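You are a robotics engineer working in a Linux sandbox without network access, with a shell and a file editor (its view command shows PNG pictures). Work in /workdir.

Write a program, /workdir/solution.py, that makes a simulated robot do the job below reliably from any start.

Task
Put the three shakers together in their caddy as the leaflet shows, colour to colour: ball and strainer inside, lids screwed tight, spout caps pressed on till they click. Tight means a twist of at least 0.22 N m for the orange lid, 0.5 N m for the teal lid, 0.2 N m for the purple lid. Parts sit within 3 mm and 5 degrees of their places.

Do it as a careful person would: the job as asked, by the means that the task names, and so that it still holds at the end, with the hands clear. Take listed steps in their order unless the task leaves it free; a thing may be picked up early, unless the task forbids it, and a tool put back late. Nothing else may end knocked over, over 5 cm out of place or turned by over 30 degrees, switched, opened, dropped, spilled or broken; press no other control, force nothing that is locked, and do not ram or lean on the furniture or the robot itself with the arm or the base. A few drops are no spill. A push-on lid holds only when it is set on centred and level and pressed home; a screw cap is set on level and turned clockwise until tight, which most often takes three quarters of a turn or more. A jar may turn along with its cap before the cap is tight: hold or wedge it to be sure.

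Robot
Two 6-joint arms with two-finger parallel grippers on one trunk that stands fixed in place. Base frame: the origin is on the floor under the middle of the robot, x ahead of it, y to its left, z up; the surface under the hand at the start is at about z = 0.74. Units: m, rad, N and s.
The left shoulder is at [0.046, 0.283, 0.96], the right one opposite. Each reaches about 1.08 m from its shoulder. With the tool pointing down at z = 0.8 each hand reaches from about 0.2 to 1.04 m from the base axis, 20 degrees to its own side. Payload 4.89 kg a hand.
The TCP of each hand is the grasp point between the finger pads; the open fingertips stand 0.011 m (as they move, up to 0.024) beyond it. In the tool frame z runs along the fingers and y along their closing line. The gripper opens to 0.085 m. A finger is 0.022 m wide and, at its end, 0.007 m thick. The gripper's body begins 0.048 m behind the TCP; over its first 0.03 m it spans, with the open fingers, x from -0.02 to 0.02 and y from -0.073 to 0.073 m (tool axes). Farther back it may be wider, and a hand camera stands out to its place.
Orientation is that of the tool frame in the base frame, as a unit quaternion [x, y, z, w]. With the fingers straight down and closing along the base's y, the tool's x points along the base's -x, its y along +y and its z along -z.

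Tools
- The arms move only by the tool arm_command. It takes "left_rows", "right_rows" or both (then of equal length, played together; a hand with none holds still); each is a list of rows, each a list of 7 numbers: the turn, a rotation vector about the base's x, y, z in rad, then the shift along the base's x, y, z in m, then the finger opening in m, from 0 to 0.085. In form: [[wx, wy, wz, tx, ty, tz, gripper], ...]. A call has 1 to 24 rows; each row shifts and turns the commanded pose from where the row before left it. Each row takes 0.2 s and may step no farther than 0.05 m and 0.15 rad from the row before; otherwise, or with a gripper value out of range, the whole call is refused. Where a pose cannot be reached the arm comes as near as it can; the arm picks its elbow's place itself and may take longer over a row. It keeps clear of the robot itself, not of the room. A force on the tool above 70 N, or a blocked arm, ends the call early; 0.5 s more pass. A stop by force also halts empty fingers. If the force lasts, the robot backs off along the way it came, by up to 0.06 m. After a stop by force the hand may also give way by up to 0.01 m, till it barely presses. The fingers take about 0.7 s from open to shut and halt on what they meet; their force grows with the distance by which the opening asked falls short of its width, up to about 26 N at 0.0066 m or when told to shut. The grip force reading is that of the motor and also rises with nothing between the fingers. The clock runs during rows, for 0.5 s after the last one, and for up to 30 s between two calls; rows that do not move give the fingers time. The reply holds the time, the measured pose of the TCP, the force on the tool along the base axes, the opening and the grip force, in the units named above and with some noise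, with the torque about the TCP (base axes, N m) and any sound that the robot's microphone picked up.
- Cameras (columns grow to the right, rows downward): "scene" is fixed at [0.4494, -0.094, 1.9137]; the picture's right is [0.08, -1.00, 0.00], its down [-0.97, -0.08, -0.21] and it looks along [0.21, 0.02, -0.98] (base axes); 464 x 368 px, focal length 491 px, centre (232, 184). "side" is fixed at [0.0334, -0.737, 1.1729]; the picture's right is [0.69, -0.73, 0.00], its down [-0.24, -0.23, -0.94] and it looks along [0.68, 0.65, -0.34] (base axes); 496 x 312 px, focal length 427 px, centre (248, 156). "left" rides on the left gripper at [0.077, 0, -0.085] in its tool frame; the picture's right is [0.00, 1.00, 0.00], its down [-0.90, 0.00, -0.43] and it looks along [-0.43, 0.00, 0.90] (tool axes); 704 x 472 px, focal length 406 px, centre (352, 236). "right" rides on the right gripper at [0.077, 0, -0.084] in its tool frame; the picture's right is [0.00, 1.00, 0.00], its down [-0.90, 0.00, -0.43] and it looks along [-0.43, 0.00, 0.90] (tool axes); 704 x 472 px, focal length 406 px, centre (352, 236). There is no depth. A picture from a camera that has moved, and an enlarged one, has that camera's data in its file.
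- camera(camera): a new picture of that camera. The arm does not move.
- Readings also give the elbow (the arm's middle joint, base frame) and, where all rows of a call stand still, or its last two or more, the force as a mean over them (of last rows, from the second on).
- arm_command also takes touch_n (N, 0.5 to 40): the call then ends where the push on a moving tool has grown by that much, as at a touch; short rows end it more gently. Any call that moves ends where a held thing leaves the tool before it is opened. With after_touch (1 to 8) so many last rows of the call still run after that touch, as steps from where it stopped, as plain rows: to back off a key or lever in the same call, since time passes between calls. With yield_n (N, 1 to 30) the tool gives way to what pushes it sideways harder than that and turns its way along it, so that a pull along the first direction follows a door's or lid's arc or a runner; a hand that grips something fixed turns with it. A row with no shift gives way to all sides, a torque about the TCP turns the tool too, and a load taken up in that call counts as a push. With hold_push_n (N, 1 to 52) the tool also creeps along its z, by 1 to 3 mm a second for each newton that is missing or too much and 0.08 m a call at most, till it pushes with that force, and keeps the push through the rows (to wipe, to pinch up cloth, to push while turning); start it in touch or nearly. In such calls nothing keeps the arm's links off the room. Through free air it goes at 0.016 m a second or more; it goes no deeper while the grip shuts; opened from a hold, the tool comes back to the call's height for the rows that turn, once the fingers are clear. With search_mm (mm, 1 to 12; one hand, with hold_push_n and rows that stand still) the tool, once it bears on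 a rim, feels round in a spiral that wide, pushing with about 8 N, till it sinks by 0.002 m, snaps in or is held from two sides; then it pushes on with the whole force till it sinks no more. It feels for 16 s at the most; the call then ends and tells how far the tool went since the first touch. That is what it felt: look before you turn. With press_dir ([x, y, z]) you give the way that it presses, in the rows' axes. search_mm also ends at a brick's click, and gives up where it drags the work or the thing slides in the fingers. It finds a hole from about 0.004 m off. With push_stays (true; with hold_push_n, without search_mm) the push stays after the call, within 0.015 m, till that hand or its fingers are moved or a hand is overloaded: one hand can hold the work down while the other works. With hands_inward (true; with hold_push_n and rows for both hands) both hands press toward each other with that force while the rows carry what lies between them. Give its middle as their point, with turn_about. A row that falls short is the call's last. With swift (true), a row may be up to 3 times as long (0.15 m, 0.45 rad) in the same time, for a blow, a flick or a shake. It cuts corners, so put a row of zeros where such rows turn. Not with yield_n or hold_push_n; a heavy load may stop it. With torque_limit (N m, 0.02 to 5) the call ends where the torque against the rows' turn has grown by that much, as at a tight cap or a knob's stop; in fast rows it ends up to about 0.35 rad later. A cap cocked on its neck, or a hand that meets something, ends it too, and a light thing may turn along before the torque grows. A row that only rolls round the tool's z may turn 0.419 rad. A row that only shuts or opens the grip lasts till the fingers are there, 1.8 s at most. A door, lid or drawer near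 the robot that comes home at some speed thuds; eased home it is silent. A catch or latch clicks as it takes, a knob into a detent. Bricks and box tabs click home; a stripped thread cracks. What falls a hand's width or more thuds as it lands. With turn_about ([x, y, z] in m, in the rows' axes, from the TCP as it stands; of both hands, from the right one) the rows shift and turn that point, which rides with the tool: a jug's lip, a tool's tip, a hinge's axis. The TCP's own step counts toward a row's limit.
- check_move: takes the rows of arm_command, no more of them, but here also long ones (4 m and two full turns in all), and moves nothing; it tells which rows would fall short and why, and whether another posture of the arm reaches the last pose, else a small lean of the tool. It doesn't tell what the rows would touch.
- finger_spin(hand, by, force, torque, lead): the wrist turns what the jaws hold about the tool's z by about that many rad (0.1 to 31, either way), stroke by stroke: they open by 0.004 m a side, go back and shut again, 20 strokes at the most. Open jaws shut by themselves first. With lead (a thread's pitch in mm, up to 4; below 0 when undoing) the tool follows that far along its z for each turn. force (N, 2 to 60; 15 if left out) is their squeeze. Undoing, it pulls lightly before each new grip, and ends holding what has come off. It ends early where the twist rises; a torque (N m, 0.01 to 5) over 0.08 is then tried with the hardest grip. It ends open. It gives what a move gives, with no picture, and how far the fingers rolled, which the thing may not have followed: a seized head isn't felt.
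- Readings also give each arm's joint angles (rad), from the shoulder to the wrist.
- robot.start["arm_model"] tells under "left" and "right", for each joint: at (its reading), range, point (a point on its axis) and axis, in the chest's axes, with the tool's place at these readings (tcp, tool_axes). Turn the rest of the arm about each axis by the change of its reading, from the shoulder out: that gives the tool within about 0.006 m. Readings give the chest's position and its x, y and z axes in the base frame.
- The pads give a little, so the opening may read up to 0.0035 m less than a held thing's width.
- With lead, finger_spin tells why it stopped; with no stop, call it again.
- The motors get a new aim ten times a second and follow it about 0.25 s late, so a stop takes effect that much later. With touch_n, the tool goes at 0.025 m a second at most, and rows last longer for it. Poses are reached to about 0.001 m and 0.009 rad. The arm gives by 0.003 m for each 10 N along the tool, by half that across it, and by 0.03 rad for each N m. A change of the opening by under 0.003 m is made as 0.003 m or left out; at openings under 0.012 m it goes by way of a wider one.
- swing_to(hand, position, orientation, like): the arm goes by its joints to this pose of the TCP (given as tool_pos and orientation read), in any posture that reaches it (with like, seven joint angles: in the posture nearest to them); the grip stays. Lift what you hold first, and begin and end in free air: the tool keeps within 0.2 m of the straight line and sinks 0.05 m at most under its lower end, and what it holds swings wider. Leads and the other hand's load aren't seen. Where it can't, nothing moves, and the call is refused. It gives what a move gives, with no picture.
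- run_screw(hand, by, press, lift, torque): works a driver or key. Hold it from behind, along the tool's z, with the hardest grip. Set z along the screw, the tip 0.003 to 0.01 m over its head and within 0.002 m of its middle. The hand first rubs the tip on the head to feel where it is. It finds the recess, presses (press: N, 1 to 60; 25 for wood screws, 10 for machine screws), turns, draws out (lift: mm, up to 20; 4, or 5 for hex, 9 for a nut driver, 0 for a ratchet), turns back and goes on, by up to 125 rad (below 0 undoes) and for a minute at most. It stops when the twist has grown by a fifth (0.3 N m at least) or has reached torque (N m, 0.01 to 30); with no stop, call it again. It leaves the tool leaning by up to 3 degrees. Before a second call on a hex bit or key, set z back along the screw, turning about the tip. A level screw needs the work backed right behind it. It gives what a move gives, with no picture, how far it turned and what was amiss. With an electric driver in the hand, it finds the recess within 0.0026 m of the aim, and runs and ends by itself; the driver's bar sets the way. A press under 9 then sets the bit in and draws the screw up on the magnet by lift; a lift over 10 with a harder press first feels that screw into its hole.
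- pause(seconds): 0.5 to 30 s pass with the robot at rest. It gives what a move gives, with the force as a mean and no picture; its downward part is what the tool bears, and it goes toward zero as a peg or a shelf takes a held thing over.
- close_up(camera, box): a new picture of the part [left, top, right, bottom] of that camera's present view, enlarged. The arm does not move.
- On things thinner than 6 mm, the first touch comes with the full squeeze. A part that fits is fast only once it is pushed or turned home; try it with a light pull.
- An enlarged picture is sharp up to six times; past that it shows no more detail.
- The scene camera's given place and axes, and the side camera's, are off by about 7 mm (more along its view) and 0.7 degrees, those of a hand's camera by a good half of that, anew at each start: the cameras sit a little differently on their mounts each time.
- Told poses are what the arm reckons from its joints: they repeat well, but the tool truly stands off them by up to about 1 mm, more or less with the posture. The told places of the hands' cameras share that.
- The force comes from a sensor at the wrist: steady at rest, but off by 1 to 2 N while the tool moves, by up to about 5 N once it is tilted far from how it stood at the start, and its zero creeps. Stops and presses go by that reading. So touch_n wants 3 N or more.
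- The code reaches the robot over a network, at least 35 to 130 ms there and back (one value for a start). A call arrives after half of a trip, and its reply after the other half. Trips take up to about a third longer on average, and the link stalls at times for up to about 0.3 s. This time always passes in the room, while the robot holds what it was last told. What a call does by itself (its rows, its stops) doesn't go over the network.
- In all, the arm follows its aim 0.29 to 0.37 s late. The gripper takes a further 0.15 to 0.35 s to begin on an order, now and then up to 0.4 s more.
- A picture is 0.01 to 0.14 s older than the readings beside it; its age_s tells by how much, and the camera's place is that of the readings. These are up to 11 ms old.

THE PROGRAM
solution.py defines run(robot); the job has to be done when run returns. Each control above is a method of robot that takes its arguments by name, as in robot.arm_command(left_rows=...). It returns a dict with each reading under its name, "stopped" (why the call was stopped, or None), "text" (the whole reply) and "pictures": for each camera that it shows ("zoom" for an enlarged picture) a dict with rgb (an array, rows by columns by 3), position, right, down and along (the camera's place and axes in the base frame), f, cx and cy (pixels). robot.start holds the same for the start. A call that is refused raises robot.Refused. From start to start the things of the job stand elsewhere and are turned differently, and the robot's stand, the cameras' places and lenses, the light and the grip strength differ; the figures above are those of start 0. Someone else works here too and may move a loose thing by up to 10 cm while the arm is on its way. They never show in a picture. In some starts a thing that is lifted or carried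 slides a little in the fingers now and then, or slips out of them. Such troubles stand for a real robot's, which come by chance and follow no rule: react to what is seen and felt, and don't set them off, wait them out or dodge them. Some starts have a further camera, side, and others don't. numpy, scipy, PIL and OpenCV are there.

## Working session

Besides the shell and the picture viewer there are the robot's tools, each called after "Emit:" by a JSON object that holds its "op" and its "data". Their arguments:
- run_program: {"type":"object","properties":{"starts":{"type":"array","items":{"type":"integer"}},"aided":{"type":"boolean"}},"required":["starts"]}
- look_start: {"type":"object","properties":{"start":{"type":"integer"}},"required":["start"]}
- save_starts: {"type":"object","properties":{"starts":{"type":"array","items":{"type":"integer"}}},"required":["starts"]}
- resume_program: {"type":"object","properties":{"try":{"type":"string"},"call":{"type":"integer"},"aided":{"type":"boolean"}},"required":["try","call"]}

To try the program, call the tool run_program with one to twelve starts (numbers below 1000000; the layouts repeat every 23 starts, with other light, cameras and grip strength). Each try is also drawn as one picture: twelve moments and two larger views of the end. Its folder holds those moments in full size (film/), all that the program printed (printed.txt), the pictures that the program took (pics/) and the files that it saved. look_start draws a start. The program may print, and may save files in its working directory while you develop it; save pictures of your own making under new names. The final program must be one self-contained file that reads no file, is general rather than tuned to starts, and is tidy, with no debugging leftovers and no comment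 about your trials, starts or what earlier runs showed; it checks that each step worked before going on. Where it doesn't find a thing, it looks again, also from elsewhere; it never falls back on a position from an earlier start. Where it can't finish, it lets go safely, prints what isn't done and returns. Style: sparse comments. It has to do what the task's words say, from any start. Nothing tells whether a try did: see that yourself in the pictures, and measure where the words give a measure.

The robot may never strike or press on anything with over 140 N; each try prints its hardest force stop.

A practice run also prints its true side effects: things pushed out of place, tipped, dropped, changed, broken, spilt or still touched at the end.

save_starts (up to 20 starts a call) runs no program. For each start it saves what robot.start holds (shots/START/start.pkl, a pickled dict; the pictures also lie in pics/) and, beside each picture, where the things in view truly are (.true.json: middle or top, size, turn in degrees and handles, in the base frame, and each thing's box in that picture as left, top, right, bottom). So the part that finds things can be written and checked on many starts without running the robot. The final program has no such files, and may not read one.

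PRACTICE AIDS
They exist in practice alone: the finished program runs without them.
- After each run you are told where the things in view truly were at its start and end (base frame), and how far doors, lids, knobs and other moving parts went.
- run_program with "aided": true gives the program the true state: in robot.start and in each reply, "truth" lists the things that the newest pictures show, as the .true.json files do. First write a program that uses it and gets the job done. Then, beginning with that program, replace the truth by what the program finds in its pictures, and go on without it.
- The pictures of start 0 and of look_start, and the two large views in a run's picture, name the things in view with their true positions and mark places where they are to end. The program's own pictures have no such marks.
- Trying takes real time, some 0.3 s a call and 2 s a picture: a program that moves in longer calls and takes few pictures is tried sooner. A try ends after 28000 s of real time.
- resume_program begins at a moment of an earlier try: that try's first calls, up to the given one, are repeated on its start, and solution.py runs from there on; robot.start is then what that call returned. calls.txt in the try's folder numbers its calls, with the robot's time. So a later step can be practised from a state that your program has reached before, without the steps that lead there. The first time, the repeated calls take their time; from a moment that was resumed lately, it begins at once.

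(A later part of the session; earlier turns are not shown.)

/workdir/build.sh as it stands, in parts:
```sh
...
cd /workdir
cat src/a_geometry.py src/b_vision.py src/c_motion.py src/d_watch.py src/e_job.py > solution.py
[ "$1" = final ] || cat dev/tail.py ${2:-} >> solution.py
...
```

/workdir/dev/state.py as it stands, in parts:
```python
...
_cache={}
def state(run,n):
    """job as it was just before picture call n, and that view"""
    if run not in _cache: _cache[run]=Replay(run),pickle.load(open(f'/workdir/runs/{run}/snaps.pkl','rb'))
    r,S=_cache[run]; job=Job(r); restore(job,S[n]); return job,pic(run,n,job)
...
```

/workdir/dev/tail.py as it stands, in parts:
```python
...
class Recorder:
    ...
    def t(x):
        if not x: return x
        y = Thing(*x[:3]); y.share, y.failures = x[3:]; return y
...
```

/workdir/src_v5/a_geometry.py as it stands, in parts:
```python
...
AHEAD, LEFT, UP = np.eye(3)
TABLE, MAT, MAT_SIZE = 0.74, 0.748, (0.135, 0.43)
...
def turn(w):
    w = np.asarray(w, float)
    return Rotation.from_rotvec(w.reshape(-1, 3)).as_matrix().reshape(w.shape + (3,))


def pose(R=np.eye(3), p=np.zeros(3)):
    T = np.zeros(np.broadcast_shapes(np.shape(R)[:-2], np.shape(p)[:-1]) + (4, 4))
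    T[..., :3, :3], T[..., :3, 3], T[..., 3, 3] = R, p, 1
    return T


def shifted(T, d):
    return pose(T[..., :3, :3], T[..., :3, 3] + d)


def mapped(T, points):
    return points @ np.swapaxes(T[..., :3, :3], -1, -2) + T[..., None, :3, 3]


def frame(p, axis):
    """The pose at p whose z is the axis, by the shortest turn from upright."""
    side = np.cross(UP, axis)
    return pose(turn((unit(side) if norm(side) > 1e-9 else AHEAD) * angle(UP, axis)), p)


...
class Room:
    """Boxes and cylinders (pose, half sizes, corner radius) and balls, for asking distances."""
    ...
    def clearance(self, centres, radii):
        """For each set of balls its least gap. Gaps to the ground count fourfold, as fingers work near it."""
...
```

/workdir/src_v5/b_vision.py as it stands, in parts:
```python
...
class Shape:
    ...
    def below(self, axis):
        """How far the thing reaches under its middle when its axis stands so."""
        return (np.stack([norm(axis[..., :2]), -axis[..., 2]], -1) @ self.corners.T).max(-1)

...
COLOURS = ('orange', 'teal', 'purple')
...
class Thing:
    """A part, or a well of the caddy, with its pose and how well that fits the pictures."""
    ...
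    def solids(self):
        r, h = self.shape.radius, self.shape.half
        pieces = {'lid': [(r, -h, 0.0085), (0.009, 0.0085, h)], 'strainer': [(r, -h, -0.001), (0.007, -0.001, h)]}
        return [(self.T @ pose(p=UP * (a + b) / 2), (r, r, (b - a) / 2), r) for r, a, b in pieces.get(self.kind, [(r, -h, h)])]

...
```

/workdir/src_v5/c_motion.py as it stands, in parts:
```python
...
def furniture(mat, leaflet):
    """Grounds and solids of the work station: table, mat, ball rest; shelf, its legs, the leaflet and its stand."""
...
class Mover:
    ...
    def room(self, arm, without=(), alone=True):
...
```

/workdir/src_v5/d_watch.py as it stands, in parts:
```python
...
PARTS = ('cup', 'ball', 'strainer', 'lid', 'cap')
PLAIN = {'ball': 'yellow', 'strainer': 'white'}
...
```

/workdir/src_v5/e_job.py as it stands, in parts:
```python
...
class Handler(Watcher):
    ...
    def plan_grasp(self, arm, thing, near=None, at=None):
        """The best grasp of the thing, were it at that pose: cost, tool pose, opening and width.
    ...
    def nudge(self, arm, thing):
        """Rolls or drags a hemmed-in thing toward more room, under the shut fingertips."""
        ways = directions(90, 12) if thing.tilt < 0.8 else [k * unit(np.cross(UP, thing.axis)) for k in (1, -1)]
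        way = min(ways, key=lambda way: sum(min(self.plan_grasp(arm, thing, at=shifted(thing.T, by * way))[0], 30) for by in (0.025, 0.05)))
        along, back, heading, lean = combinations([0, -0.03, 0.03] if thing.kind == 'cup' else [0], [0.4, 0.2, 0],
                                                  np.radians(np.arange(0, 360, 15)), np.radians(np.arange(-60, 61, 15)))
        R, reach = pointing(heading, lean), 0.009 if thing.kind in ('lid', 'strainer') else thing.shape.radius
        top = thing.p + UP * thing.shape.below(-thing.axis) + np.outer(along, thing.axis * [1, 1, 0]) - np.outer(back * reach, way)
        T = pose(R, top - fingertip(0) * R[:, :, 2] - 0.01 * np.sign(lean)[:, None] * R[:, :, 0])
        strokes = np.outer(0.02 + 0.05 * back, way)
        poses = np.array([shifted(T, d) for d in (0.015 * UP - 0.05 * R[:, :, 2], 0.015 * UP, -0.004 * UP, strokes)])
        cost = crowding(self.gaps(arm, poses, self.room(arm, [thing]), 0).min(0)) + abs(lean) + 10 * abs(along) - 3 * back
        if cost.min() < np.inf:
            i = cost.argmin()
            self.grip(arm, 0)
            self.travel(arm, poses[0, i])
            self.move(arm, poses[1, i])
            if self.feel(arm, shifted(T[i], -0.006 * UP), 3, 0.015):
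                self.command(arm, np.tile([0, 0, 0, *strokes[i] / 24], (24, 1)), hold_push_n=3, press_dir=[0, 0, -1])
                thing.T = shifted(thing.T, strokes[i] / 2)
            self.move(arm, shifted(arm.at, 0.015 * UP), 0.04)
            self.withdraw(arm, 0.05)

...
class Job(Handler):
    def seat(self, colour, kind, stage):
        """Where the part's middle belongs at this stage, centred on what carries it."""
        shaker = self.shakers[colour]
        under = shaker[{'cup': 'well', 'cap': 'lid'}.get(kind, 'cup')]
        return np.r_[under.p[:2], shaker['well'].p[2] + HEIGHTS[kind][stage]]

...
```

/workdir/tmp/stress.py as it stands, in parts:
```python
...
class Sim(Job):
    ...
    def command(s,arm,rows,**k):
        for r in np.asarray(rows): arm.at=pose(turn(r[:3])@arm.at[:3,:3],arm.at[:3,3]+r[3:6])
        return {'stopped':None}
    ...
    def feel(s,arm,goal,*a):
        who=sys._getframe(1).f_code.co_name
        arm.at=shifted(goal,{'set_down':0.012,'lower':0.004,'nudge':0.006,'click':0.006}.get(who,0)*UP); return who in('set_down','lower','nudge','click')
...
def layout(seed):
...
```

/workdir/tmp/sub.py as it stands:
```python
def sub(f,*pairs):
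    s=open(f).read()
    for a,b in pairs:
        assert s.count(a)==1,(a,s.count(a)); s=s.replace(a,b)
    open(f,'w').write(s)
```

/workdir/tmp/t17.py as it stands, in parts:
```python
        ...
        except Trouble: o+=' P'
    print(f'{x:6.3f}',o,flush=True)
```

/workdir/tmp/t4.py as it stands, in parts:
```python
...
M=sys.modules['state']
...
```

View /workdir/tmp/a.png

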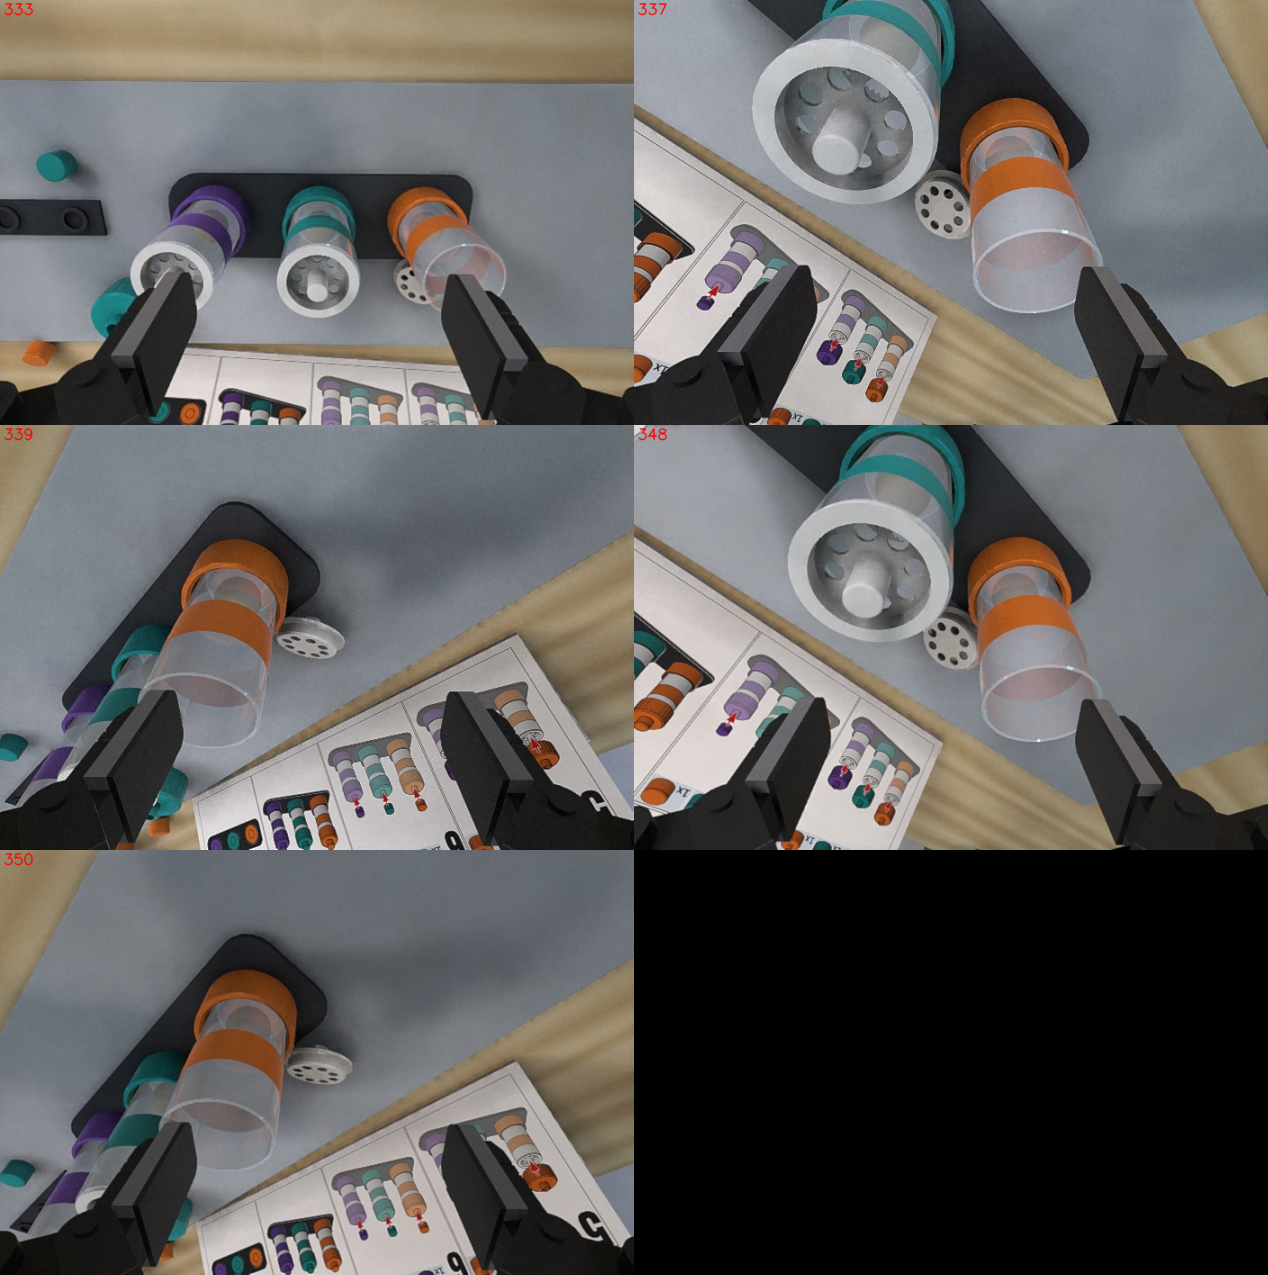

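```bash
cd /workdir; export OMP_NUM_THREADS=1; cat > tmp/t20.py <<'E'
import sys; sys.path.insert(0,'/workdir/tmp')
from t4 import *
run='027_start50016'
job,v=state(run,348)
r=M._cache[run][0]
for n in list(range(340,346))+list(range(351,357)):
    name,args,rep=r.log[n]
    side='left' if 'left_rows' in args else 'right'
    rows=np.array(args[side+'_rows'])
    print(n,side,len(rows),rows[:,:6].sum(0),{k:v for k,v in args.items() if 'rows' not in k},rep[side+'_tool_pos'],np.round(Rotation.from_quat(rep[side+'_orientation']).as_matrix()[:,2],2),rep[side+'_contact_force'],rep['stopped'])
print(job.leaflet[:3,3],[ (t,t.p,t.axis) for t in job.loose if t.kind=='strainer'])
E
python3 tmp/t20.py; sed -n 1,75p src/b_vision.py
```

```text
340 left 1 [0. 0. 0. 0. 0. 0.] {} [0.6043, 0.0381, 0.9018] [ 0.18 -0.18 -0.97] [0.0, -0.4, 1.1] None
341 left 11 [ 0.1164  0.2538  0.7788  0.0484 -0.0602 -0.0322] {} [0.6524, -0.0222, 0.8699] [ 0.  0. -1.] [0.2, -0.2, 1.0] None
342 left 4 [-0.002  -0.      0.002   0.0003  0.0001 -0.0503] {} [0.6526, -0.0224, 0.8185] [ 0.  0. -1.] [-0.2, 0.3, 0.5] None
343 left 8 [-0.002   0.      0.002   0.0001  0.0003 -0.0199] {'touch_n': 3} [0.6524, -0.0219, 0.799] [-0.   -0.01 -1.  ] [0.0, 0.0, 0.7] None
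344 left 3 [0.    0.    0.    0.    0.    0.015] {} [0.6525, -0.0221, 0.8141] [-0.   -0.01 -1.  ] [0.3, 0.2, -0.2] None
345 left 4 [0.     0.     0.     0.0001 0.0003 0.05  ] {} [0.6526, -0.0217, 0.8645] [ 0.   -0.01 -1.  ] [-0.3, 0.3, 0.4] None
351 right 1 [0. 0. 0. 0. 0. 0.] {} [0.6011, 0.0349, 0.9049] [ 0.18 -0.18 -0.97] [-0.7, 1.4, -0.1] None
352 right 11 [ 0.1103  0.256   0.7743  0.051  -0.0574 -0.0352] {} [0.6518, -0.0228, 0.8698] [ 0. -0. -1.] [-0.2, 0.2, -0.1] None
353 right 4 [ 0.004   0.004   0.      0.0003  0.0003 -0.0501] {} [0.6516, -0.0219, 0.819] [ 0.  0. -1.] [0.5, -0.3, 0.1] None
354 right 8 [-0.004   0.002   0.002   0.0005 -0.0006 -0.0203] {'touch_n': 3} [0.6524, -0.0232, 0.7989] [-0.01 -0.   -1.  ] [-0.3, 0.3, -0.2] None
355 right 3 [0.    0.    0.    0.    0.    0.015] {} [0.6524, -0.0233, 0.8138] [-0.01 -0.   -1.  ] [0.2, 0.0, -0.5] None
356 right 4 [0.     0.     0.     0.0003 0.0002 0.05  ] {} [0.6526, -0.0228, 0.8641] [-0. -0. -1.] [-0.2, 0.1, -0.3] None
[ 0.7636 -0.1257  0.    ] [(<state.Thing object at 0x7f1e06b5e0a0>, array([ 0.6561, -0.0209,  0.7598]), array([-0.1656,  0.4627, -0.8709]))]


# ---------------------------------------------------------------- the things

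class Shape:
    """A solid of revolution about its middle. Profile rows: radius and height in mm,
    whether the next face bears the thing's colour, and how well this corner shows."""
    PITCH = 0.0025

    def __init__(self, profile):
        r, h, tone, crease = np.array(profile, float).T
        r, h = r / 1000, (h - h.max() / 2) / 1000
        self.radius, self.half, self.corners = r.max(), h.max(), np.column_stack([r, h])
        self.r, self.h, self.dr = r[:-1], h[:-1], np.diff(r)
        self.dh = np.where(np.diff(h) == 0, 1e-5, np.diff(h))
        self.tone, self.crease = np.r_[tone[:-1], 0], crease
        self.ring, phase = self.spread(2 * np.pi * r)
        self.out = np.column_stack([np.cos(2 * np.pi * phase), np.sin(2 * np.pi * phase), 0 * phase])
        self.cloud = self.out * r[self.ring, None] + np.outer(h[self.ring], UP)
        self.face, self.run = self.spread(abs(self.dh))

    def spread(self, lengths):
        counts = (lengths / self.PITCH).astype(int)
        return np.repeat(np.arange(len(counts)), counts), np.concatenate([(np.arange(n) + 0.5) / n for n in counts])

    def below(self, axis):
        """How far the thing reaches under its middle when its axis stands so."""
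        return (np.stack([norm(axis[..., :2]), -axis[..., 2]], -1) @ self.corners.T).max(-1)

    def hit(self, eye, rays):
        """For each ray the face that it meets first (-1 for none) and the distance."""
        slope, start = rays[:, 2:] * self.dr, self.r * self.dh + (eye[2] - self.h) * self.dr
        a = dot(rays[:, :2], rays[:, :2])[:, None] * self.dh ** 2 - slope ** 2
        b = (rays[:, :2] @ eye[:2])[:, None] * self.dh ** 2 - slope * start
        c = eye[:2] @ eye[:2] * self.dh ** 2 - start ** 2
        with np.errstate(all='ignore'):
            t = (np.multiply.outer([1, -1], np.sqrt(b * b - a * c)) - b) / a
            run = (eye[2] + t * rays[:, 2:] - self.h) / self.dh
        t = np.where((run >= 0) & (run <= 1) & (t > 0), t, 9).min(0)
        return np.where(t.min(1) < 9, t.argmin(1), -1), t.min(1)

    def contour(self, eye):
        """Points where an edge may show from the eye, their tangents, and for creases the corner's number."""
        r, h = self.corners[self.ring].T
        before, after = (self.dh[i] * (self.out @ eye - r) > self.dr[i] * (eye[2] - h) for i in (self.ring - 1, self.ring))
        keep = (before != after) | before & (self.crease[self.ring] > 0)
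        points, tangents = [self.cloud[keep]], [np.cross(UP, self.out[keep])]
        corner = [np.where(before & after, self.ring, 0)[keep]]
        cosine = ((self.r + self.dr * (eye[2] - self.h) / self.dh) / norm(eye[:2]))[self.face]
        keep = (abs(cosine) < 1) & (self.dh[self.face] > 0)
        i, run = self.face[keep], self.run[keep]
        for side in (1, -1):
            phase = np.arctan2(eye[1], eye[0]) + side * np.arccos(cosine[keep])
            out = np.column_stack([np.cos(phase), np.sin(phase), 0 * phase])
            tangents.append(out * self.dr[i, None] + np.outer(self.dh[i], UP))
            points.append(out * self.r[i, None] + np.outer(self.h[i], UP) + tangents[-1] * run[:, None])
            corner.append(0 * i)
        return np.vstack(points), unit(np.vstack(tangents)), np.concatenate(corner)


SHAPES = {
    'well': Shape([(0, 0, 0, 0), (31.45, 0, 0, 0), (31.45, 0.7, 1, 0), (31.4, 29.3, 1, 0.3), (30.6, 30, 1, 0), (27.8, 30, 1, 0),
                   (26.4, 27.7, 1, 0), (26.55, 1.7, 0, 0.5), (0, 1.7, 0, 0)]),
    'cup': Shape([(0, 0, 0, 0), (23.9, 0, 0, 0.3), (26.3, 58.1, 1, 1), (26.9, 83.9, 0, 1), (26.9, 110, 0, 0.5), (25.2, 110, 0, 0.5),
                  (22.5, 3, 0, 0), (0, 3, 0, 0)]),
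    'ball': Shape([(14.85 * np.sin(a), 14.85 * (1 - np.cos(a)), 1, 0) for a in np.linspace(0, np.pi, 13)]),
    'strainer': Shape([(0, 0, 0, 0), (21.8, 0, 0, 0.5), (22, 8.6, 0, 0), (26.45, 8.6, 0, 0.3), (26.6, 9.8, 1, 1), (20.3, 10, 0, 1),
                       (20.3, 2, 0, 0), (6.4, 2, 0, 0), (6.35, 21.4, 1, 0.5), (5.7, 22, 1, 0), (0, 22, 0, 0)]),
    'lid': Shape([(0, 28, 1, 0), (27.8, 28, 1, 0), (27.8, 0, 1, 0.5), (30.4, 0, 1, 0.3), (30.55, 28.7, 1, 0.4), (28.2, 31.3, 1, 0),
                  (9, 31.3, 1, 0), (8.9, 43.5, 1, 0), (8, 45, 1, 0), (6.8, 45, 1, 0.8), (6.8, 29, 1, 0), (0, 29, 0, 0)]),
    'cap': Shape([(0, 14, 1, 0), (9.9, 14, 1, 0), (9.9, 0, 1, 0.8), (12.45, 0, 1, 0.3), (12.65, 17, 1, 0.5), (11.4, 18, 1, 0), (0, 18, 0, 0)])}
COLOURS = ('orange', 'teal', 'purple')
KINDS = {**dict.fromkeys(COLOURS, ('cup', 'lid', 'cap')), 'yellow': ('ball',), 'white': ('strainer',)}
WELL_SPACING, WELL_HEIGHT = 0.095, MAT + 0.021
CARD = pose(turn(0.525 * LEFT), (TABLE + 0.005) * UP)
```

```bash
cd /workdir; cat tmp/stress.py
```

```text
import sys, io, contextlib; sys.path.insert(0,'/workdir/dev')
from state import *
R0=Replay('025_start1033')
def P(T): return None if T is None else f'T{T[:3,3].round(3)} z{T[:3,2].round(2)} y{T[:3,1].round(2)}'
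class Sim(Job):
    log=None
    def note(s,*a): s.log.append(' '.join(map(str,a)))
    def command(s,arm,rows,**k):
        for r in np.asarray(rows): arm.at=pose(turn(r[:3])@arm.at[:3,:3],arm.at[:3,3]+r[3:6])
        return {'stopped':None}
    def follow(s,arm,path,speed,**k): arm.at=np.reshape(path,(-1,4,4))[-1].copy(); return {'stopped':None}
    def check(s,*a): pass
    def feel(s,arm,goal,*a):
        who=sys._getframe(1).f_code.co_name
        arm.at=shifted(goal,{'set_down':0.012,'lower':0.004,'nudge':0.006,'click':0.006}.get(who,0)*UP); return who in('set_down','lower','nudge','click')
    def grip(s,arm,o):
        f=sys._getframe(1); arm.opening=o; arm.width=f.f_locals['width'] if f.f_code.co_name=='pick' and o==0 else 0.053 if o==0 and f.f_code.co_name=='hold_cup' else o
    def photo(s,arm): return arm.at[:3,3]+arm.at[:3,:3]@CAMERA_PLACE,
    def notice(s,v): pass
    def search(s): pass
    def refine(s,*a): return True
    def track(s,*a): return True
    def press(s,*a): s.clicked=True
    def examine(s,arm,v):
        t=arm.held.at(arm.at@arm.held.T)
        if t.kind=='ball': t.T=frame(t.p,-arm.at[:3,2]); arm.held.T=np.linalg.inv(arm.at)@t.T
        return t
    def study(s,arm,thing):
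        d=0.21+thing.shape.half; views=[]
        s.note('study',arm.name,thing,(thing.p-s.caddy[1].p*[1,1,0]).round(3),round(np.degrees(thing.tilt)))
        for v in s.looks(arm,thing.p,[(d,*w) for w in ((45, 40), (-45, 40), (0, 20), (100, 40), (-100, 40), (0, 55))]):
            views.append(v)
            if Card(s.leaflet).hides(v[0],thing.p[None])[0]: s.note('  view hidden by card')
            if len(views)==2: return views
        raise Trouble(f'too few views of {thing}')
    def nudge(s,arm,thing):
        p=thing.p.copy(); super().nudge(arm,thing); s.note('  nudge',(thing.p-p).round(3))
    def confirm(s,arm,colour,kind):
        ways = [(0.27, 0, 3)] if kind == 'ball' else [(0.21, heading, 70 if kind in ('lid', 'cap') else 40) for heading in (0, 40, -40)]
        if next(s.looks(arm,s.seat(colour,kind,2),ways),None) is None: return False
        s.shakers[colour][kind]=Thing(kind,PLAIN.get(kind,colour),pose(p=s.seat(colour,kind,1))); return True
    def centre(s,arm,colour,v):
        return pose(pointing(np.arctan2(-arm.at[0, 1], arm.at[1, 1]), 0.), s.shakers[colour]['lid'].p + 0.004 * UP)
    def run_down(s,arm,colour):
        lid=s.shakers[colour]['lid']; s.grip(arm,0.071); s.travel(arm, pose(pointing(0., 0.), lid.p + 0.06 * UP)); lid.T=pose(p=s.seat(colour,'lid',2)); arm.at=s.centre(arm,colour,0)
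    def twist(s,*a): return 0.9
    def set_down(s,arm):
        super().set_down(arm); t=s.loose[-1]; settle(s,t); s.note('  set down',t,(t.p-s.caddy[1].p*[1,1,0]).round(3),round(np.degrees(t.tilt)))
    def attempt(s,action,*a):
        try: return action(*a)
        except Trouble as e:
            s.note('  !!!',e)
            if action!=s.recover: s.attempt(s.recover)
def settle(job,t):
    tilt=0 if t.tilt<TOPPLE[t.kind]+1e-6 else SLUMP[t.kind] if t.tilt>1.8 or t.kind!='lid' else np.pi/2
    if t.kind in('cap','cup') and t.tilt>2.8: tilt=np.pi
    axis=UP*np.cos(tilt)+unit(t.axis*[1,1,0])*np.sin(tilt)
    x,y,_=mapped(np.linalg.inv(job.mat),t.p[None])[0]
    r=t.shape.radius*(0.8 if tilt==0 and t.kind!='ball' else 0)
    t.T=frame(t.p*[1,1,0]+UP*(t.shape.below(axis)+(MAT if abs(x)<MAT_SIZE[0]+r and abs(y)<MAT_SIZE[1]+r else TABLE)),axis)
def layout(seed):
    g=np.random.default_rng(seed); job=Sim(R0); job.log=[]
    c=np.array([g.choice([0.545,0.595,0.645,0.695,0.745],p=[.05,.35,.3,.2,.1]),g.choice([-0.17,-0.12,-0.07,-0.02,0.03,0.08],p=[.19,.19,.19,.19,.19,.05]),0])
    job.mat=pose(p=c+[0.015,0,0]); job.leaflet=job.mat@pose(turn(g.uniform(-.1,.1)*UP),[g.uniform(.14,.185),g.uniform(-.04,.04),0])
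    job.shakers={k:{'well':Thing('well',k,pose(p=c+[0,WELL_SPACING*(1-i),WELL_HEIGHT]))} for i,k in enumerate(COLOURS)}
    for kind in PARTS:
        for k in COLOURS:
            while 1:
                side=1 if kind in('cup','strainer') else -1
                p=np.array([g.uniform(-0.27,0.31),side*g.uniform(-0.1,0.53),0])
                u=g.random()
                if u<0.08: p[:2]=g.uniform(0.15,0.31),side*g.uniform(0.22,0.28)
                elif u<0.16 and job.loose: p[:2]=(job.loose[g.integers(len(job.loose))].p-c)[:2]+g.normal(0,0.04,2)
                if not(-0.27<p[0]<0.31 and abs(p[1])<0.54 and 0.33<p[0]+c[0]<0.96): continue
                tilt=(np.pi if kind=='cap' and g.random()<.4 else SLUMP[kind]) if g.random()<{'cup':.2,'strainer':.06,'cap':.06,'lid':.03,'ball':0}[kind] else 0
                t=Thing(kind,PLAIN.get(kind,k),frame(c+p,turn(g.uniform(0,6.3)*UP)@[np.sin(tilt),0,np.cos(tilt)])); settle(job,t)
                gr,so=furniture(job.mat,job.leaflet)
                room=Room(gr[:1],so+[s for x in job.things for s in x.solids()]+[gr[2],box(-0.018 * UP, (0.042, 0.14, 0.003), job.caddy[1].T)],(np.zeros((1,3)),0)); room.grounds=0
                pts=mapped(t.T,t.shape.cloud); pts[:,2]=np.maximum(pts[:,2],0.7505)
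                if room.clearance(pts[None],np.zeros(len(pts)))[0]>0.003: break
            job.loose.append(t)
    for a in job.arms: a.at=a.rest; a.width=OPEN
    return job,c
if __name__=='__main__':
    for seed in eval(sys.argv[1]):
        job,c=layout(seed); t0=time.time(); job.work()
        for a in job.arms: job.attempt(job.park,a)
        undone={k:[x for x in STEPS if x not in s][:1] for k,s in job.shakers.items() if 'click' not in s}
        bad=[l for l in job.log if '!!!' in l]
        print(seed,c[:2],'FAIL' if undone else 'ok',undone or '',f'{time.time()-t0:.0f}s','setdowns',sum('set down' in l for l in job.log),'hidden',sum('hidden' in l for l in job.log),{b[6:]:bad.count(b) for b in bad} or '',flush=True)
        open(f'/workdir/tmp/stress/{seed}.txt','w').write('\n'.join(job.log)+'\n')
```

```bash
cd /workdir; export OMP_NUM_THREADS=1; sed -n 75,150p src/b_vision.py; cat dev/mkresume.py; cat dev/tail.py | head -80
```

```text
CARD = pose(turn(0.525 * LEFT), (TABLE + 0.005) * UP)


class Thing:
    """A part, or a well of the caddy, with its pose and how well that fits the pictures."""

    def __init__(self, kind, colour, T):
        self.kind, self.colour, self.T, self.shape = kind, colour, T, SHAPES[kind]
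        self.score = self.share = self.lead = self.failures = 0
        self.seen_from = self.p + UP

    def __str__(self):
        return f'{self.colour} {self.kind}'

    @property
    def p(self):
        return self.T[:3, 3]

    @property
    def axis(self):
        return self.T[:3, 2]

    @property
    def tilt(self):
        return angle(self.axis, UP)

    @property
    def overturned(self):
        """Whether this is a strainer on its head, whose white faces then lie in shadow."""
        return self.kind == 'strainer' and self.tilt > 1.2

    def at(self, T):
        return Thing(self.kind, self.colour, T)

    def like(self, other):
        return (self.kind, self.colour) == (other.kind, other.colour)

    def solids(self):
        r, h = self.shape.radius, self.shape.half
        pieces = {'lid': [(r, -h, 0.0085), (0.009, 0.0085, h)], 'strainer': [(r, -h, -0.001), (0.007, -0.001, h)]}
        return [(self.T @ pose(p=UP * (a + b) / 2), (r, r, (b - a) / 2), r) for r, a, b in pieces.get(self.kind, [(r, -h, h)])]

    def balls(self):
        """Rows of x, y, z, radius that about fill the thing."""
        r, h = self.shape.radius, self.shape.half
        if self.kind in ('lid', 'strainer'):
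            small = h * 0.7
            points = [*(turn(a * UP) @ [r - 0.8 * small, 0, small - h] for a in np.arange(8) * np.pi / 4), UP * (h - small)]
        else:
            small, points = r * 1.15, np.outer(np.linspace(-1, 1, 4), UP * max(h - 0.7 * r, 0))
        return np.column_stack([mapped(self.T, np.array(points)), np.full(len(points), small)])

    def hit(self, eye, rays):
        R = self.T[:3, :3]
        return self.shape.hit((eye - self.p) @ R, rays @ R)

    def explains(self, other):
        """Whether what was taken for the other may have been a glimpse of this cup."""
        alike = self.kind == 'cup' and other.colour in (self.colour, 'white')
        return alike and self.hit(other.seen_from, unit(other.p - other.seen_from)[None])[0][0] >= 0

    def hides(self, eye, points):
        rays, lengths = unit(points - eye), norm(points - eye)
        hidden = norm(np.cross(rays, self.p - eye)) < np.hypot(self.shape.radius, self.shape.half)
        if hidden.any():
            hidden[hidden] = self.hit(eye, rays[hidden])[1] < lengths[hidden] - 0.0015
        return hidden


class Card:
    """The leaflet, as something that hides what lies behind it."""
    colour = None

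    def __init__(self, leaflet):
        self.p, self.inverse = leaflet[:3, 3], np.linalg.inv(leaflet @ CARD)

# mkresume RUN N [code]: solution.py that goes on from the state just before picture call N (resume at call N-1)
import sys; sys.path.insert(0,'/workdir/dev')
from state import *
import os, base64
M=sys.modules['state']
run,n=sys.argv[1],int(sys.argv[2]); n=[k for k in shots(run) if k>=n][0]; job,v=state(run,n); r,S=M._cache[run]
s=dict(S[n]); s['gains']={a.name:a.gains for a in job.arms}
start={k:r.start[k] for k in ('arm_model','chest position')}
code=sys.argv[3] if len(sys.argv)>3 else 'job.work(); job.finish()'
open('/workdir/tmp/resume.py','w').write(f'''

import base64
SNAP, START = pickle.loads(base64.b64decode({base64.b64encode(pickle.dumps((s,start)))!r}))
def main(robot):
    robot.start = dict(robot.start, **START); robot.log[0][2].update(START)
    job = Job(robot); restore(job, SNAP, False)
    {code}
''')
os.system('/workdir/build.sh tmp/resume.py' .replace('build.sh ','build.sh dev ')); print('resume at call',n-1)


import sys, pickle, time, traceback, functools
np.set_printoptions(precision=4, suppress=True, linewidth=200)
TRACE, DEPTH, REC = [], [0], [None]

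def pack(r):
    r = dict(r); r['pictures'] = {k: {a: b for a, b in v.items() if a != 'rgb'} for k, v in r.get('pictures', {}).items()}
    return r

class Recorder:
    def __init__(s, robot):
        s.r, s.start, s.Refused, s.log, s.t, s.truth = robot, robot.start, robot.Refused, [('start', {}, pack(robot.start))], 0, None
    def __getattr__(s, name):
        def call(**k):
            try: r = getattr(s.r, name)(**k)
            except s.r.Refused as e:
                s.log.append((name, k, str(e))); raise
            s.log.append((name, k, pack(r))); s.t = r.get('t', s.t); s.truth = r.get('truth') or s.truth
            if r.get('stopped'): note('   STOP', r['stopped'][:110])
            if 'heard' in r['text']: note('   HEARD', r['text'].split('heard')[1][:50].replace('\n', ' '))
            return r
        return call

def note(*a):
    TRACE.append(f'{len(REC[0].log) - 1:4d} {REC[0].t:6.1f} ' + '  ' * DEPTH[0] + ' '.join(map(str, a)))

def show(x):
    if isinstance(x, Thing):
        s = f'<{x} {x.p} tilt {np.degrees(x.tilt):.1f} sh {x.share:.2f}'
        near = [t for t in REC[0].truth or () if x.kind in t['name'].split()[-1] and norm(x.p - t['centre']) < .03]
        if near: s += f' err {np.round(1000 * (x.p - near[0]["centre"]), 1)} ttilt {near[0]["tilt"]}'
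        return s + '>'
    if isinstance(x, Arm): return x.name
    if isinstance(x, View): return 'view'
    if isinstance(x, np.ndarray) and x.shape == (4, 4): return f'T{x[:3, 3]} z{np.round(x[:3, 2], 2)} y{np.round(x[:3, 1], 2)}'
    if isinstance(x, (list, tuple)): return '[' + ', '.join(map(show, x)) + ']'
    if isinstance(x, float): return f'{x:.4f}'
    return str(x)

def traced(cls, name, result=True):
    f = getattr(cls, name)
    def g(self, *a, **k):
        note(name, *map(show, a)); DEPTH[0] += 1
        try:
            r = f(self, *a, **k)
            if r is not None and result: note('->', show(r))
            if name in ('survey', 'search'):
                if name == 'survey': note('mat', show(self.mat), 'leaflet', show(self.leaflet), 'mounts', self.left.mount, self.right.mount); [note(show(t)) for t in self.things]
                else: note('absent', self.absent)
            if name in ('study',): note('=', show(a[-1]))
            return r
        except Exception as e:
            if not hasattr(e, 'seen'):
                e.seen = 1; note('!!!', e)
                if not isinstance(e, Trouble): print('BUG', traceback.format_exc()[-900:])
            raise
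        finally: DEPTH[0] -= 1
    setattr(cls, name, g)

for name in TRACED if 'TRACED' in globals() else 'survey locate_caddy study examine pick set_down add aim lower press confirm centre run_down hold_cup twist tighten click track nudge forget'.split():
    if hasattr(Job, name): traced(Job, name, name != 'study')

_identify = identify
def identify(views, *a):
    best = _identify(views, *a)
    if DEPTH[0] and sys._getframe(1).f_code.co_name in ('confirm', 'study'): note('id', len(views), show(best), f'lead {best.lead:.0f}')
    return best


SNAPS = {}
def snapshot(job):
    t = lambda x: x and (x.kind, x.colour, x.T.copy(), x.share, x.failures)
    return dict(shakers={c: {k: t(x) if isinstance(x, Thing) else x for k, x in s.items()} for c, s in job.shakers.items()}, loose=[t(x) for x in job.loose],
                mat=job.mat, leaflet=job.leaflet, arms={a.name: (a.at.copy(), a.width, a.opening, a.mount.copy(), t(a.held)) for a in job.arms}, gains={a.name: a.gains for a in job.arms})
def restore(job, s, poses=True):
    def t(x):
        if not x: return x
        y = Thing(*x[:3]); y.share, y.failures = x[3:]; return y
    job.shakers = {c: {k: t(x) if isinstance(x, tuple) else x for k, x in d.items()} for c, d in s['shakers'].items()}
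```

```bash
cd /workdir; export OMP_NUM_THREADS=1; cat > tmp/e1.py <<'E'
import sys; sys.path.insert(0,'/workdir/tmp')
from sub import sub
sub('src/e_job.py',
("""        top = thing.p + UP * thing.shape.below(-thing.axis) + np.outer""","""        height = 1 / max(abs(np.cos(thing.tilt)) / thing.shape.half, np.sin(thing.tilt) / thing.shape.radius)
        top = thing.p + UP * height + np.outer"""),
("""            if self.feel(arm, shifted(T[i], -0.006 * UP), 3, 0.015):
                self.command(arm, np.tile([0, 0, 0, *strokes[i] / 24], (24, 1)), hold_push_n=3, press_dir=[0, 0, -1])
                thing.T = shifted(thing.T, strokes[i] / 2)
""","""            self.feel(arm, shifted(T[i], -0.006 * UP), 3, 0.015)
            self.command(arm, np.tile([0, 0, 0, *strokes[i] / 24], (24, 1)), hold_push_n=3, press_dir=[0, 0, -1])
            thing.T = shifted(thing.T, strokes[i] / 2)
"""))
E
python3 tmp/e1.py; python3 dev/mkresume.py 027_start50016 333 "[job.attempt(job.add,'strainer',['orange']) for _ in range(8) if 'strainer' not in job.shakers['orange']]; job.finish()"
cat > tmp/t21.py <<'E'
import sys; sys.path.insert(0,'/workdir/tmp')
from stress import *
kind=sys.argv[1]; tilt=float(sys.argv[2]); head=np.radians(float(sys.argv[3]))
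job,c=layout(202); job.leaflet=shifted(job.mat,float(sys.argv[4] if len(sys.argv)>4 else 0.15)*AHEAD)
job.loose=[]
for colour in COLOURS:
    for k in PARTS[:max(1,PARTS.index(kind))]:
        if kind=='cup' and colour=='teal': continue
        job.shakers[colour][k]=Thing(k,PLAIN.get(k,colour),pose(p=job.seat(colour,k,2)))
gr,so=furniture(job.mat,job.leaflet); room=Room([],so+[s for x in job.caddy for s in x.solids()],(np.zeros((1,3)),0))
def free(t):
    pts=mapped(t.T,t.shape.cloud); return room.clearance(pts[None],np.zeros(len(pts)))[0]>0
def rest(t):
    t.T=frame(t.p*[1,1,0]+UP*(t.shape.below(t.axis)+(0.754 if abs(t.p[0]-c[0])<0.042 and abs(t.p[1]-c[1])<0.14 else MAT)),t.axis)
print(kind,tilt,sys.argv[3],c)
for x in (-0.075,-0.06,-0.047,-0.03,0,0.03,0.047,0.06,0.075,0.09,0.11):
    o=''
    for y in (0,0.024,0.0475,0.071,0.095,0.125,0.145,0.16):
        t=Thing(kind,PLAIN.get(kind,'teal'),frame(c+[x,y,0],turn(head*UP)@[np.sin(tilt),0,np.cos(tilt)])); rest(t); job.loose=[t]
        if not free(t): o+=' -'; continue
        for a in job.arms: a.at=a.rest
        k=0
        try:
            while k<4 and all(job.plan_grasp(a,t)[1] is None for a in job.arms):
                p=t.p.copy(); job.nudge(job.arms[k%2],t); rest(t)
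                if not free(t): t.T=pose(t.T[:3,:3],p)
                k+=1
            o+=' '+('X' if k>=4 else str(k))
        except Trouble: o+=' P'
    print(f'{x:6.3f}',o,flush=True)
E
(python3 tmp/t21.py ball 0 0; python3 tmp/t21.py strainer 0 0 ) > tmp/m1.txt 2>&1 &
(python3 tmp/t21.py strainer 2.6 0;  python3 tmp/t21.py strainer 2.6 90) > tmp/m2.txt 2>&1 &
sleep 1
```

```text
1637 solution.py
resume at call 332
```

Emit:
{"op": "resume_program", "data": {"try": "027_start50016", "call": 332}}

```text
start 50016: the program ran to its end; ended at 869 s after 117 calls; force stops 0; side effects: none; picture: runs/028_start50016/film.png
truly, at the start (base frame, m): shaker caddy middle [0.595, -0.12, 0.766], turned -90.0 degrees; orange shaker cup middle [0.48, -0.058, 0.803], turned 153.0 degrees; mixing ball middle [0.489, -0.377, 0.763], turned 94.0 degrees; white strainer middle [0.849, 0.13, 0.751], turned -90.0 degrees; teal shaker cup middle [0.394, 0.135, 0.766], turned 87.0 degrees; mixing ball middle [0.441, -0.356, 0.755], turned 81.0 degrees; white strainer middle [0.703, -0.014, 0.759], turned 176.0 degrees; purple shaker cup middle [0.43, 0.359, 0.795], turned 61.0 degrees; mixing ball middle [0.495, -0.313, 0.763], turned 114.0 degrees; white strainer middle [0.631, 0.318, 0.757], turned 42.0 degrees; orange lid middle [0.746, -0.554, 0.767], turned -137.0 degrees; orange spout cap middle [0.756, -0.426, 0.753], turned -47.0 degrees; teal lid middle [0.693, -0.31, 0.77], turned 100.0 degrees; teal spout cap middle [0.546, -0.352, 0.757], turned -103.0 degrees; purple lid middle [0.488, -0.549, 0.768], turned -87.0 degrees; purple spout cap middle [0.349, -0.224, 0.749], turned -112.0 degrees
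truly, at the end (base frame, m): shaker caddy middle [0.595, -0.12, 0.766], turned -90.0 degrees; orange shaker cup middle [0.596, -0.026, 0.809], turned -160.0 degrees; mixing ball middle [0.596, -0.216, 0.773], turned 89.0 degrees; white strainer middle [0.596, -0.025, 0.867], turned 46.0 degrees; teal shaker cup middle [0.596, -0.12, 0.809], turned -169.0 degrees; mixing ball middle [0.597, -0.026, 0.773], turned 76.0 degrees; white strainer middle [0.596, -0.215, 0.867], turned -152.0 degrees; purple shaker cup middle [0.595, -0.215, 0.809], turned -111.0 degrees; mixing ball middle [0.596, -0.12, 0.773], turned 76.0 degrees; white strainer middle [0.597, -0.121, 0.867], turned 48.0 degrees; orange lid middle [0.746, -0.554, 0.767], turned -137.0 degrees; orange spout cap middle [0.756, -0.426, 0.753], turned -47.0 degrees; teal lid middle [0.693, -0.31, 0.77], turned 100.0 degrees; teal spout cap middle [0.546, -0.352, 0.757], turned -103.0 degrees; purple lid middle [0.487, -0.549, 0.768], turned -87.0 degrees; purple spout cap middle [0.349, -0.224, 0.749], turned -112.0 degrees
there is no room to grasp the white strainer
orange shaker: not done: lid, twist, cap, click
teal shaker: not done: lid, twist, cap, click
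purple shaker: not done: lid, twist, cap, click
[sim 869 s, calls 118, pictures 35, real 180 s, cpu 38 s]
```

```bash
cd /workdir; export OMP_NUM_THREADS=1; cat runs/028_start50016/trace.txt | cut -c1-170; cat tmp/m1.txt tmp/m2.txt
```

```text
   0    0.0 add strainer [orange]
   0    0.0   confirm right orange strainer
   2  639.1     id 1 <white strainer [ 0.5939 -0.0261  0.8665] tilt 0.4 sh 0.45> lead 2
   4  641.4     id 2 <white strainer [ 0.5946 -0.0263  0.8654] tilt 0.6 sh 0.41> lead -9
   6  645.4     id 3 <white strainer [ 0.5947 -0.0261  0.8652] tilt 0.9 sh 0.41> lead -16
   6  645.4     -> False
  48  703.0   pick right <white strainer [ 0.6559 -0.0214  0.7578] tilt 152.1 sh 0.74>
  48  703.0     study right <white strainer [ 0.6559 -0.0214  0.7578] tilt 152.1 sh 0.74>
  53  717.0       id 2 <white strainer [ 0.6539 -0.0212  0.7599] tilt 151.2 sh 0.64> lead 20
  53  717.0       = <white strainer [ 0.6539 -0.0212  0.7599] tilt 151.2 sh 0.64>
  53  717.0     nudge right <white strainer [ 0.6539 -0.0212  0.7599] tilt 151.2 sh 0.64>
  57  733.6          STOP stopped in row 8 (right hand): the force on the tool changed by as much as was asked; the commanded pose now l
  60  742.0     !!! there is no room to grasp the white strainer
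  60  742.0 add strainer [orange]
  60  742.0   pick left <white strainer [ 0.6725 -0.014   0.7599] tilt 151.2 sh 0.64>
  60  742.0     study left <white strainer [ 0.6725 -0.014   0.7599] tilt 151.2 sh 0.64>
  65  758.2       id 2 <white strainer [ 0.6604 -0.0126  0.7596] tilt 148.8 sh 0.65> lead 28
  65  758.2       = <white strainer [ 0.6604 -0.0126  0.7596] tilt 148.8 sh 0.65>
  71  772.5     forget <white strainer [ 0.6603 -0.0128  0.7596] tilt 148.7 sh 0.65>
  72  774.2   set_down left
  75  785.2        STOP stopped in row 10 (left hand): the force on the tool changed by as much as was asked; the commanded pose now l
  77  788.1   -> True
  77  788.1 add strainer [orange]
  77  788.1   pick left <white strainer [0.6715 0.0893 0.7585] tilt 149.2 sh 0.00>
  77  788.1     study left <white strainer [0.6715 0.0893 0.7585] tilt 149.2 sh 0.00>
  82  797.8       id 2 <white strainer [0.6715 0.0897 0.7597] tilt 149.0 sh 0.68> lead 34
  82  797.8       = <white strainer [0.6715 0.0897 0.7597] tilt 149.0 sh 0.68>
  88  810.8     forget <white strainer [0.6714 0.0897 0.7598] tilt 149.1 sh 0.68>
  89  812.5   set_down left
  93  824.9        STOP stopped in row 10 (left hand): the force on the tool changed by as much as was asked; the commanded pose now l
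  95  827.7   -> True
  95  827.7 add strainer [orange]
  95  827.7   pick left <white strainer [0.6705 0.0902 0.7577] tilt 0.0 sh 0.00>
  95  827.7     study left <white strainer [0.6705 0.0902 0.7577] tilt 0.0 sh 0.00>
 100  839.3       id 2 <white strainer [0.6622 0.1038 0.7589] tilt 0.6 sh 0.89> lead 114
 100  839.3       = <white strainer [0.6622 0.1038 0.7589] tilt 0.6 sh 0.89>
 106  849.7     forget <white strainer [0.6622 0.1039 0.7589] tilt 0.0 sh 0.89>
 107  851.4   aim left orange
 109  854.5     examine left view
 109  854.5       -> <white strainer [ 0.6295 -0.0264  0.9059] tilt 0.7 sh 0.72>
 109  854.5     track view orange <white strainer [ 0.6295 -0.0264  0.9059] tilt 0.7 sh 0.72>
 109  854.5       -> True
 109  854.5     -> True
 109  854.5   lower left orange
 111  858.8        STOP stopped in row 7 (left hand): the force on the tool changed by as much as was asked; the commanded pose now li
 111  858.8     -> True
 113  861.7   confirm left orange strainer
 116  864.9     id 1 <white strainer [ 0.5951 -0.0252  0.8691] tilt 2.8 sh 0.63> lead 27
 116  864.9     -> True
 116  864.9   -> True
ball 0.0 0 [ 0.595 -0.07   0.   ]
-0.075  0 0 0 0 0 0 0 0
-0.060  0 0 0 0 0 0 0 0
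-0.047  0 0 0 0 0 0 0 0
-0.030  - - 1 - - - 0 0
 0.000  - - X - - - 0 0
 0.030  - - 1 - - - 0 0
 0.047  0 0 0 0 0 0 0 0
 0.060  0 0 0 0 0 0 0 0
 0.075  0 0 0 0 0 0 0 0
 0.090  0 0 0 0 0 0 0 0
 0.110  0 0 0 0 0 0 0 0
strainer 0.0 0 [ 0.595 -0.07   0.   ]
-0.075  0 0 0 0 0 0 0 0
-0.060  0 0 0 0 0 0 0 0
-0.047  - - 0 - - - 0 0
-0.030  - - - - - - 0 0
 0.000  - - - - - - - 0
 0.030  - - - - - - 0 0
 0.047  - - 0 - - - 0 0
 0.060  0 0 0 0 0 0 0 0
 0.075  0 0 0 0 0 0 0 0
 0.090  0 0 0 0 0 0 0 0
 0.110  0 0 0 0 0 0 0 0
strainer 2.6 0 [ 0.595 -0.07   0.   ]
-0.075  0 0 0 0 0 0 0 0
-0.060  0 0 0 0 0 0 0 0
-0.047  - - 0 - - 0 0 0
-0.030  - - - - - - 1 0
 0.000  - - - - - - - 0
 0.030  - - - - - - 0 0
 0.047  - - 0 - - - 0 0
 0.060  0 0 0 0 0 0 0 0
 0.075  0 0 0 0 0 0 0 0
 0.090  0 0 0 0 0 0 0 0
 0.110  0 0 0 0 0 0 0 0
strainer 2.6 90 [ 0.595 -0.07   0.   ]
-0.075  0 0 0 0 0 0 0 0
-0.060  1 0 0 1 1 0 0 0
-0.047  - - 1 - - - 0 0
-0.030  - - - - - - 0 0
 0.000  - - - - - - - 0
 0.030  - - - - - - 0 0
 0.047  - - 1 - - - 0 0
 0.060  1 0 0 1 1 0 0 0
 0.075  0 0 0 0 0 0 0 0
 0.090  0 0 0 0 0 0 0 0
 0.110  0 0 0 0 0 0 0 0
```

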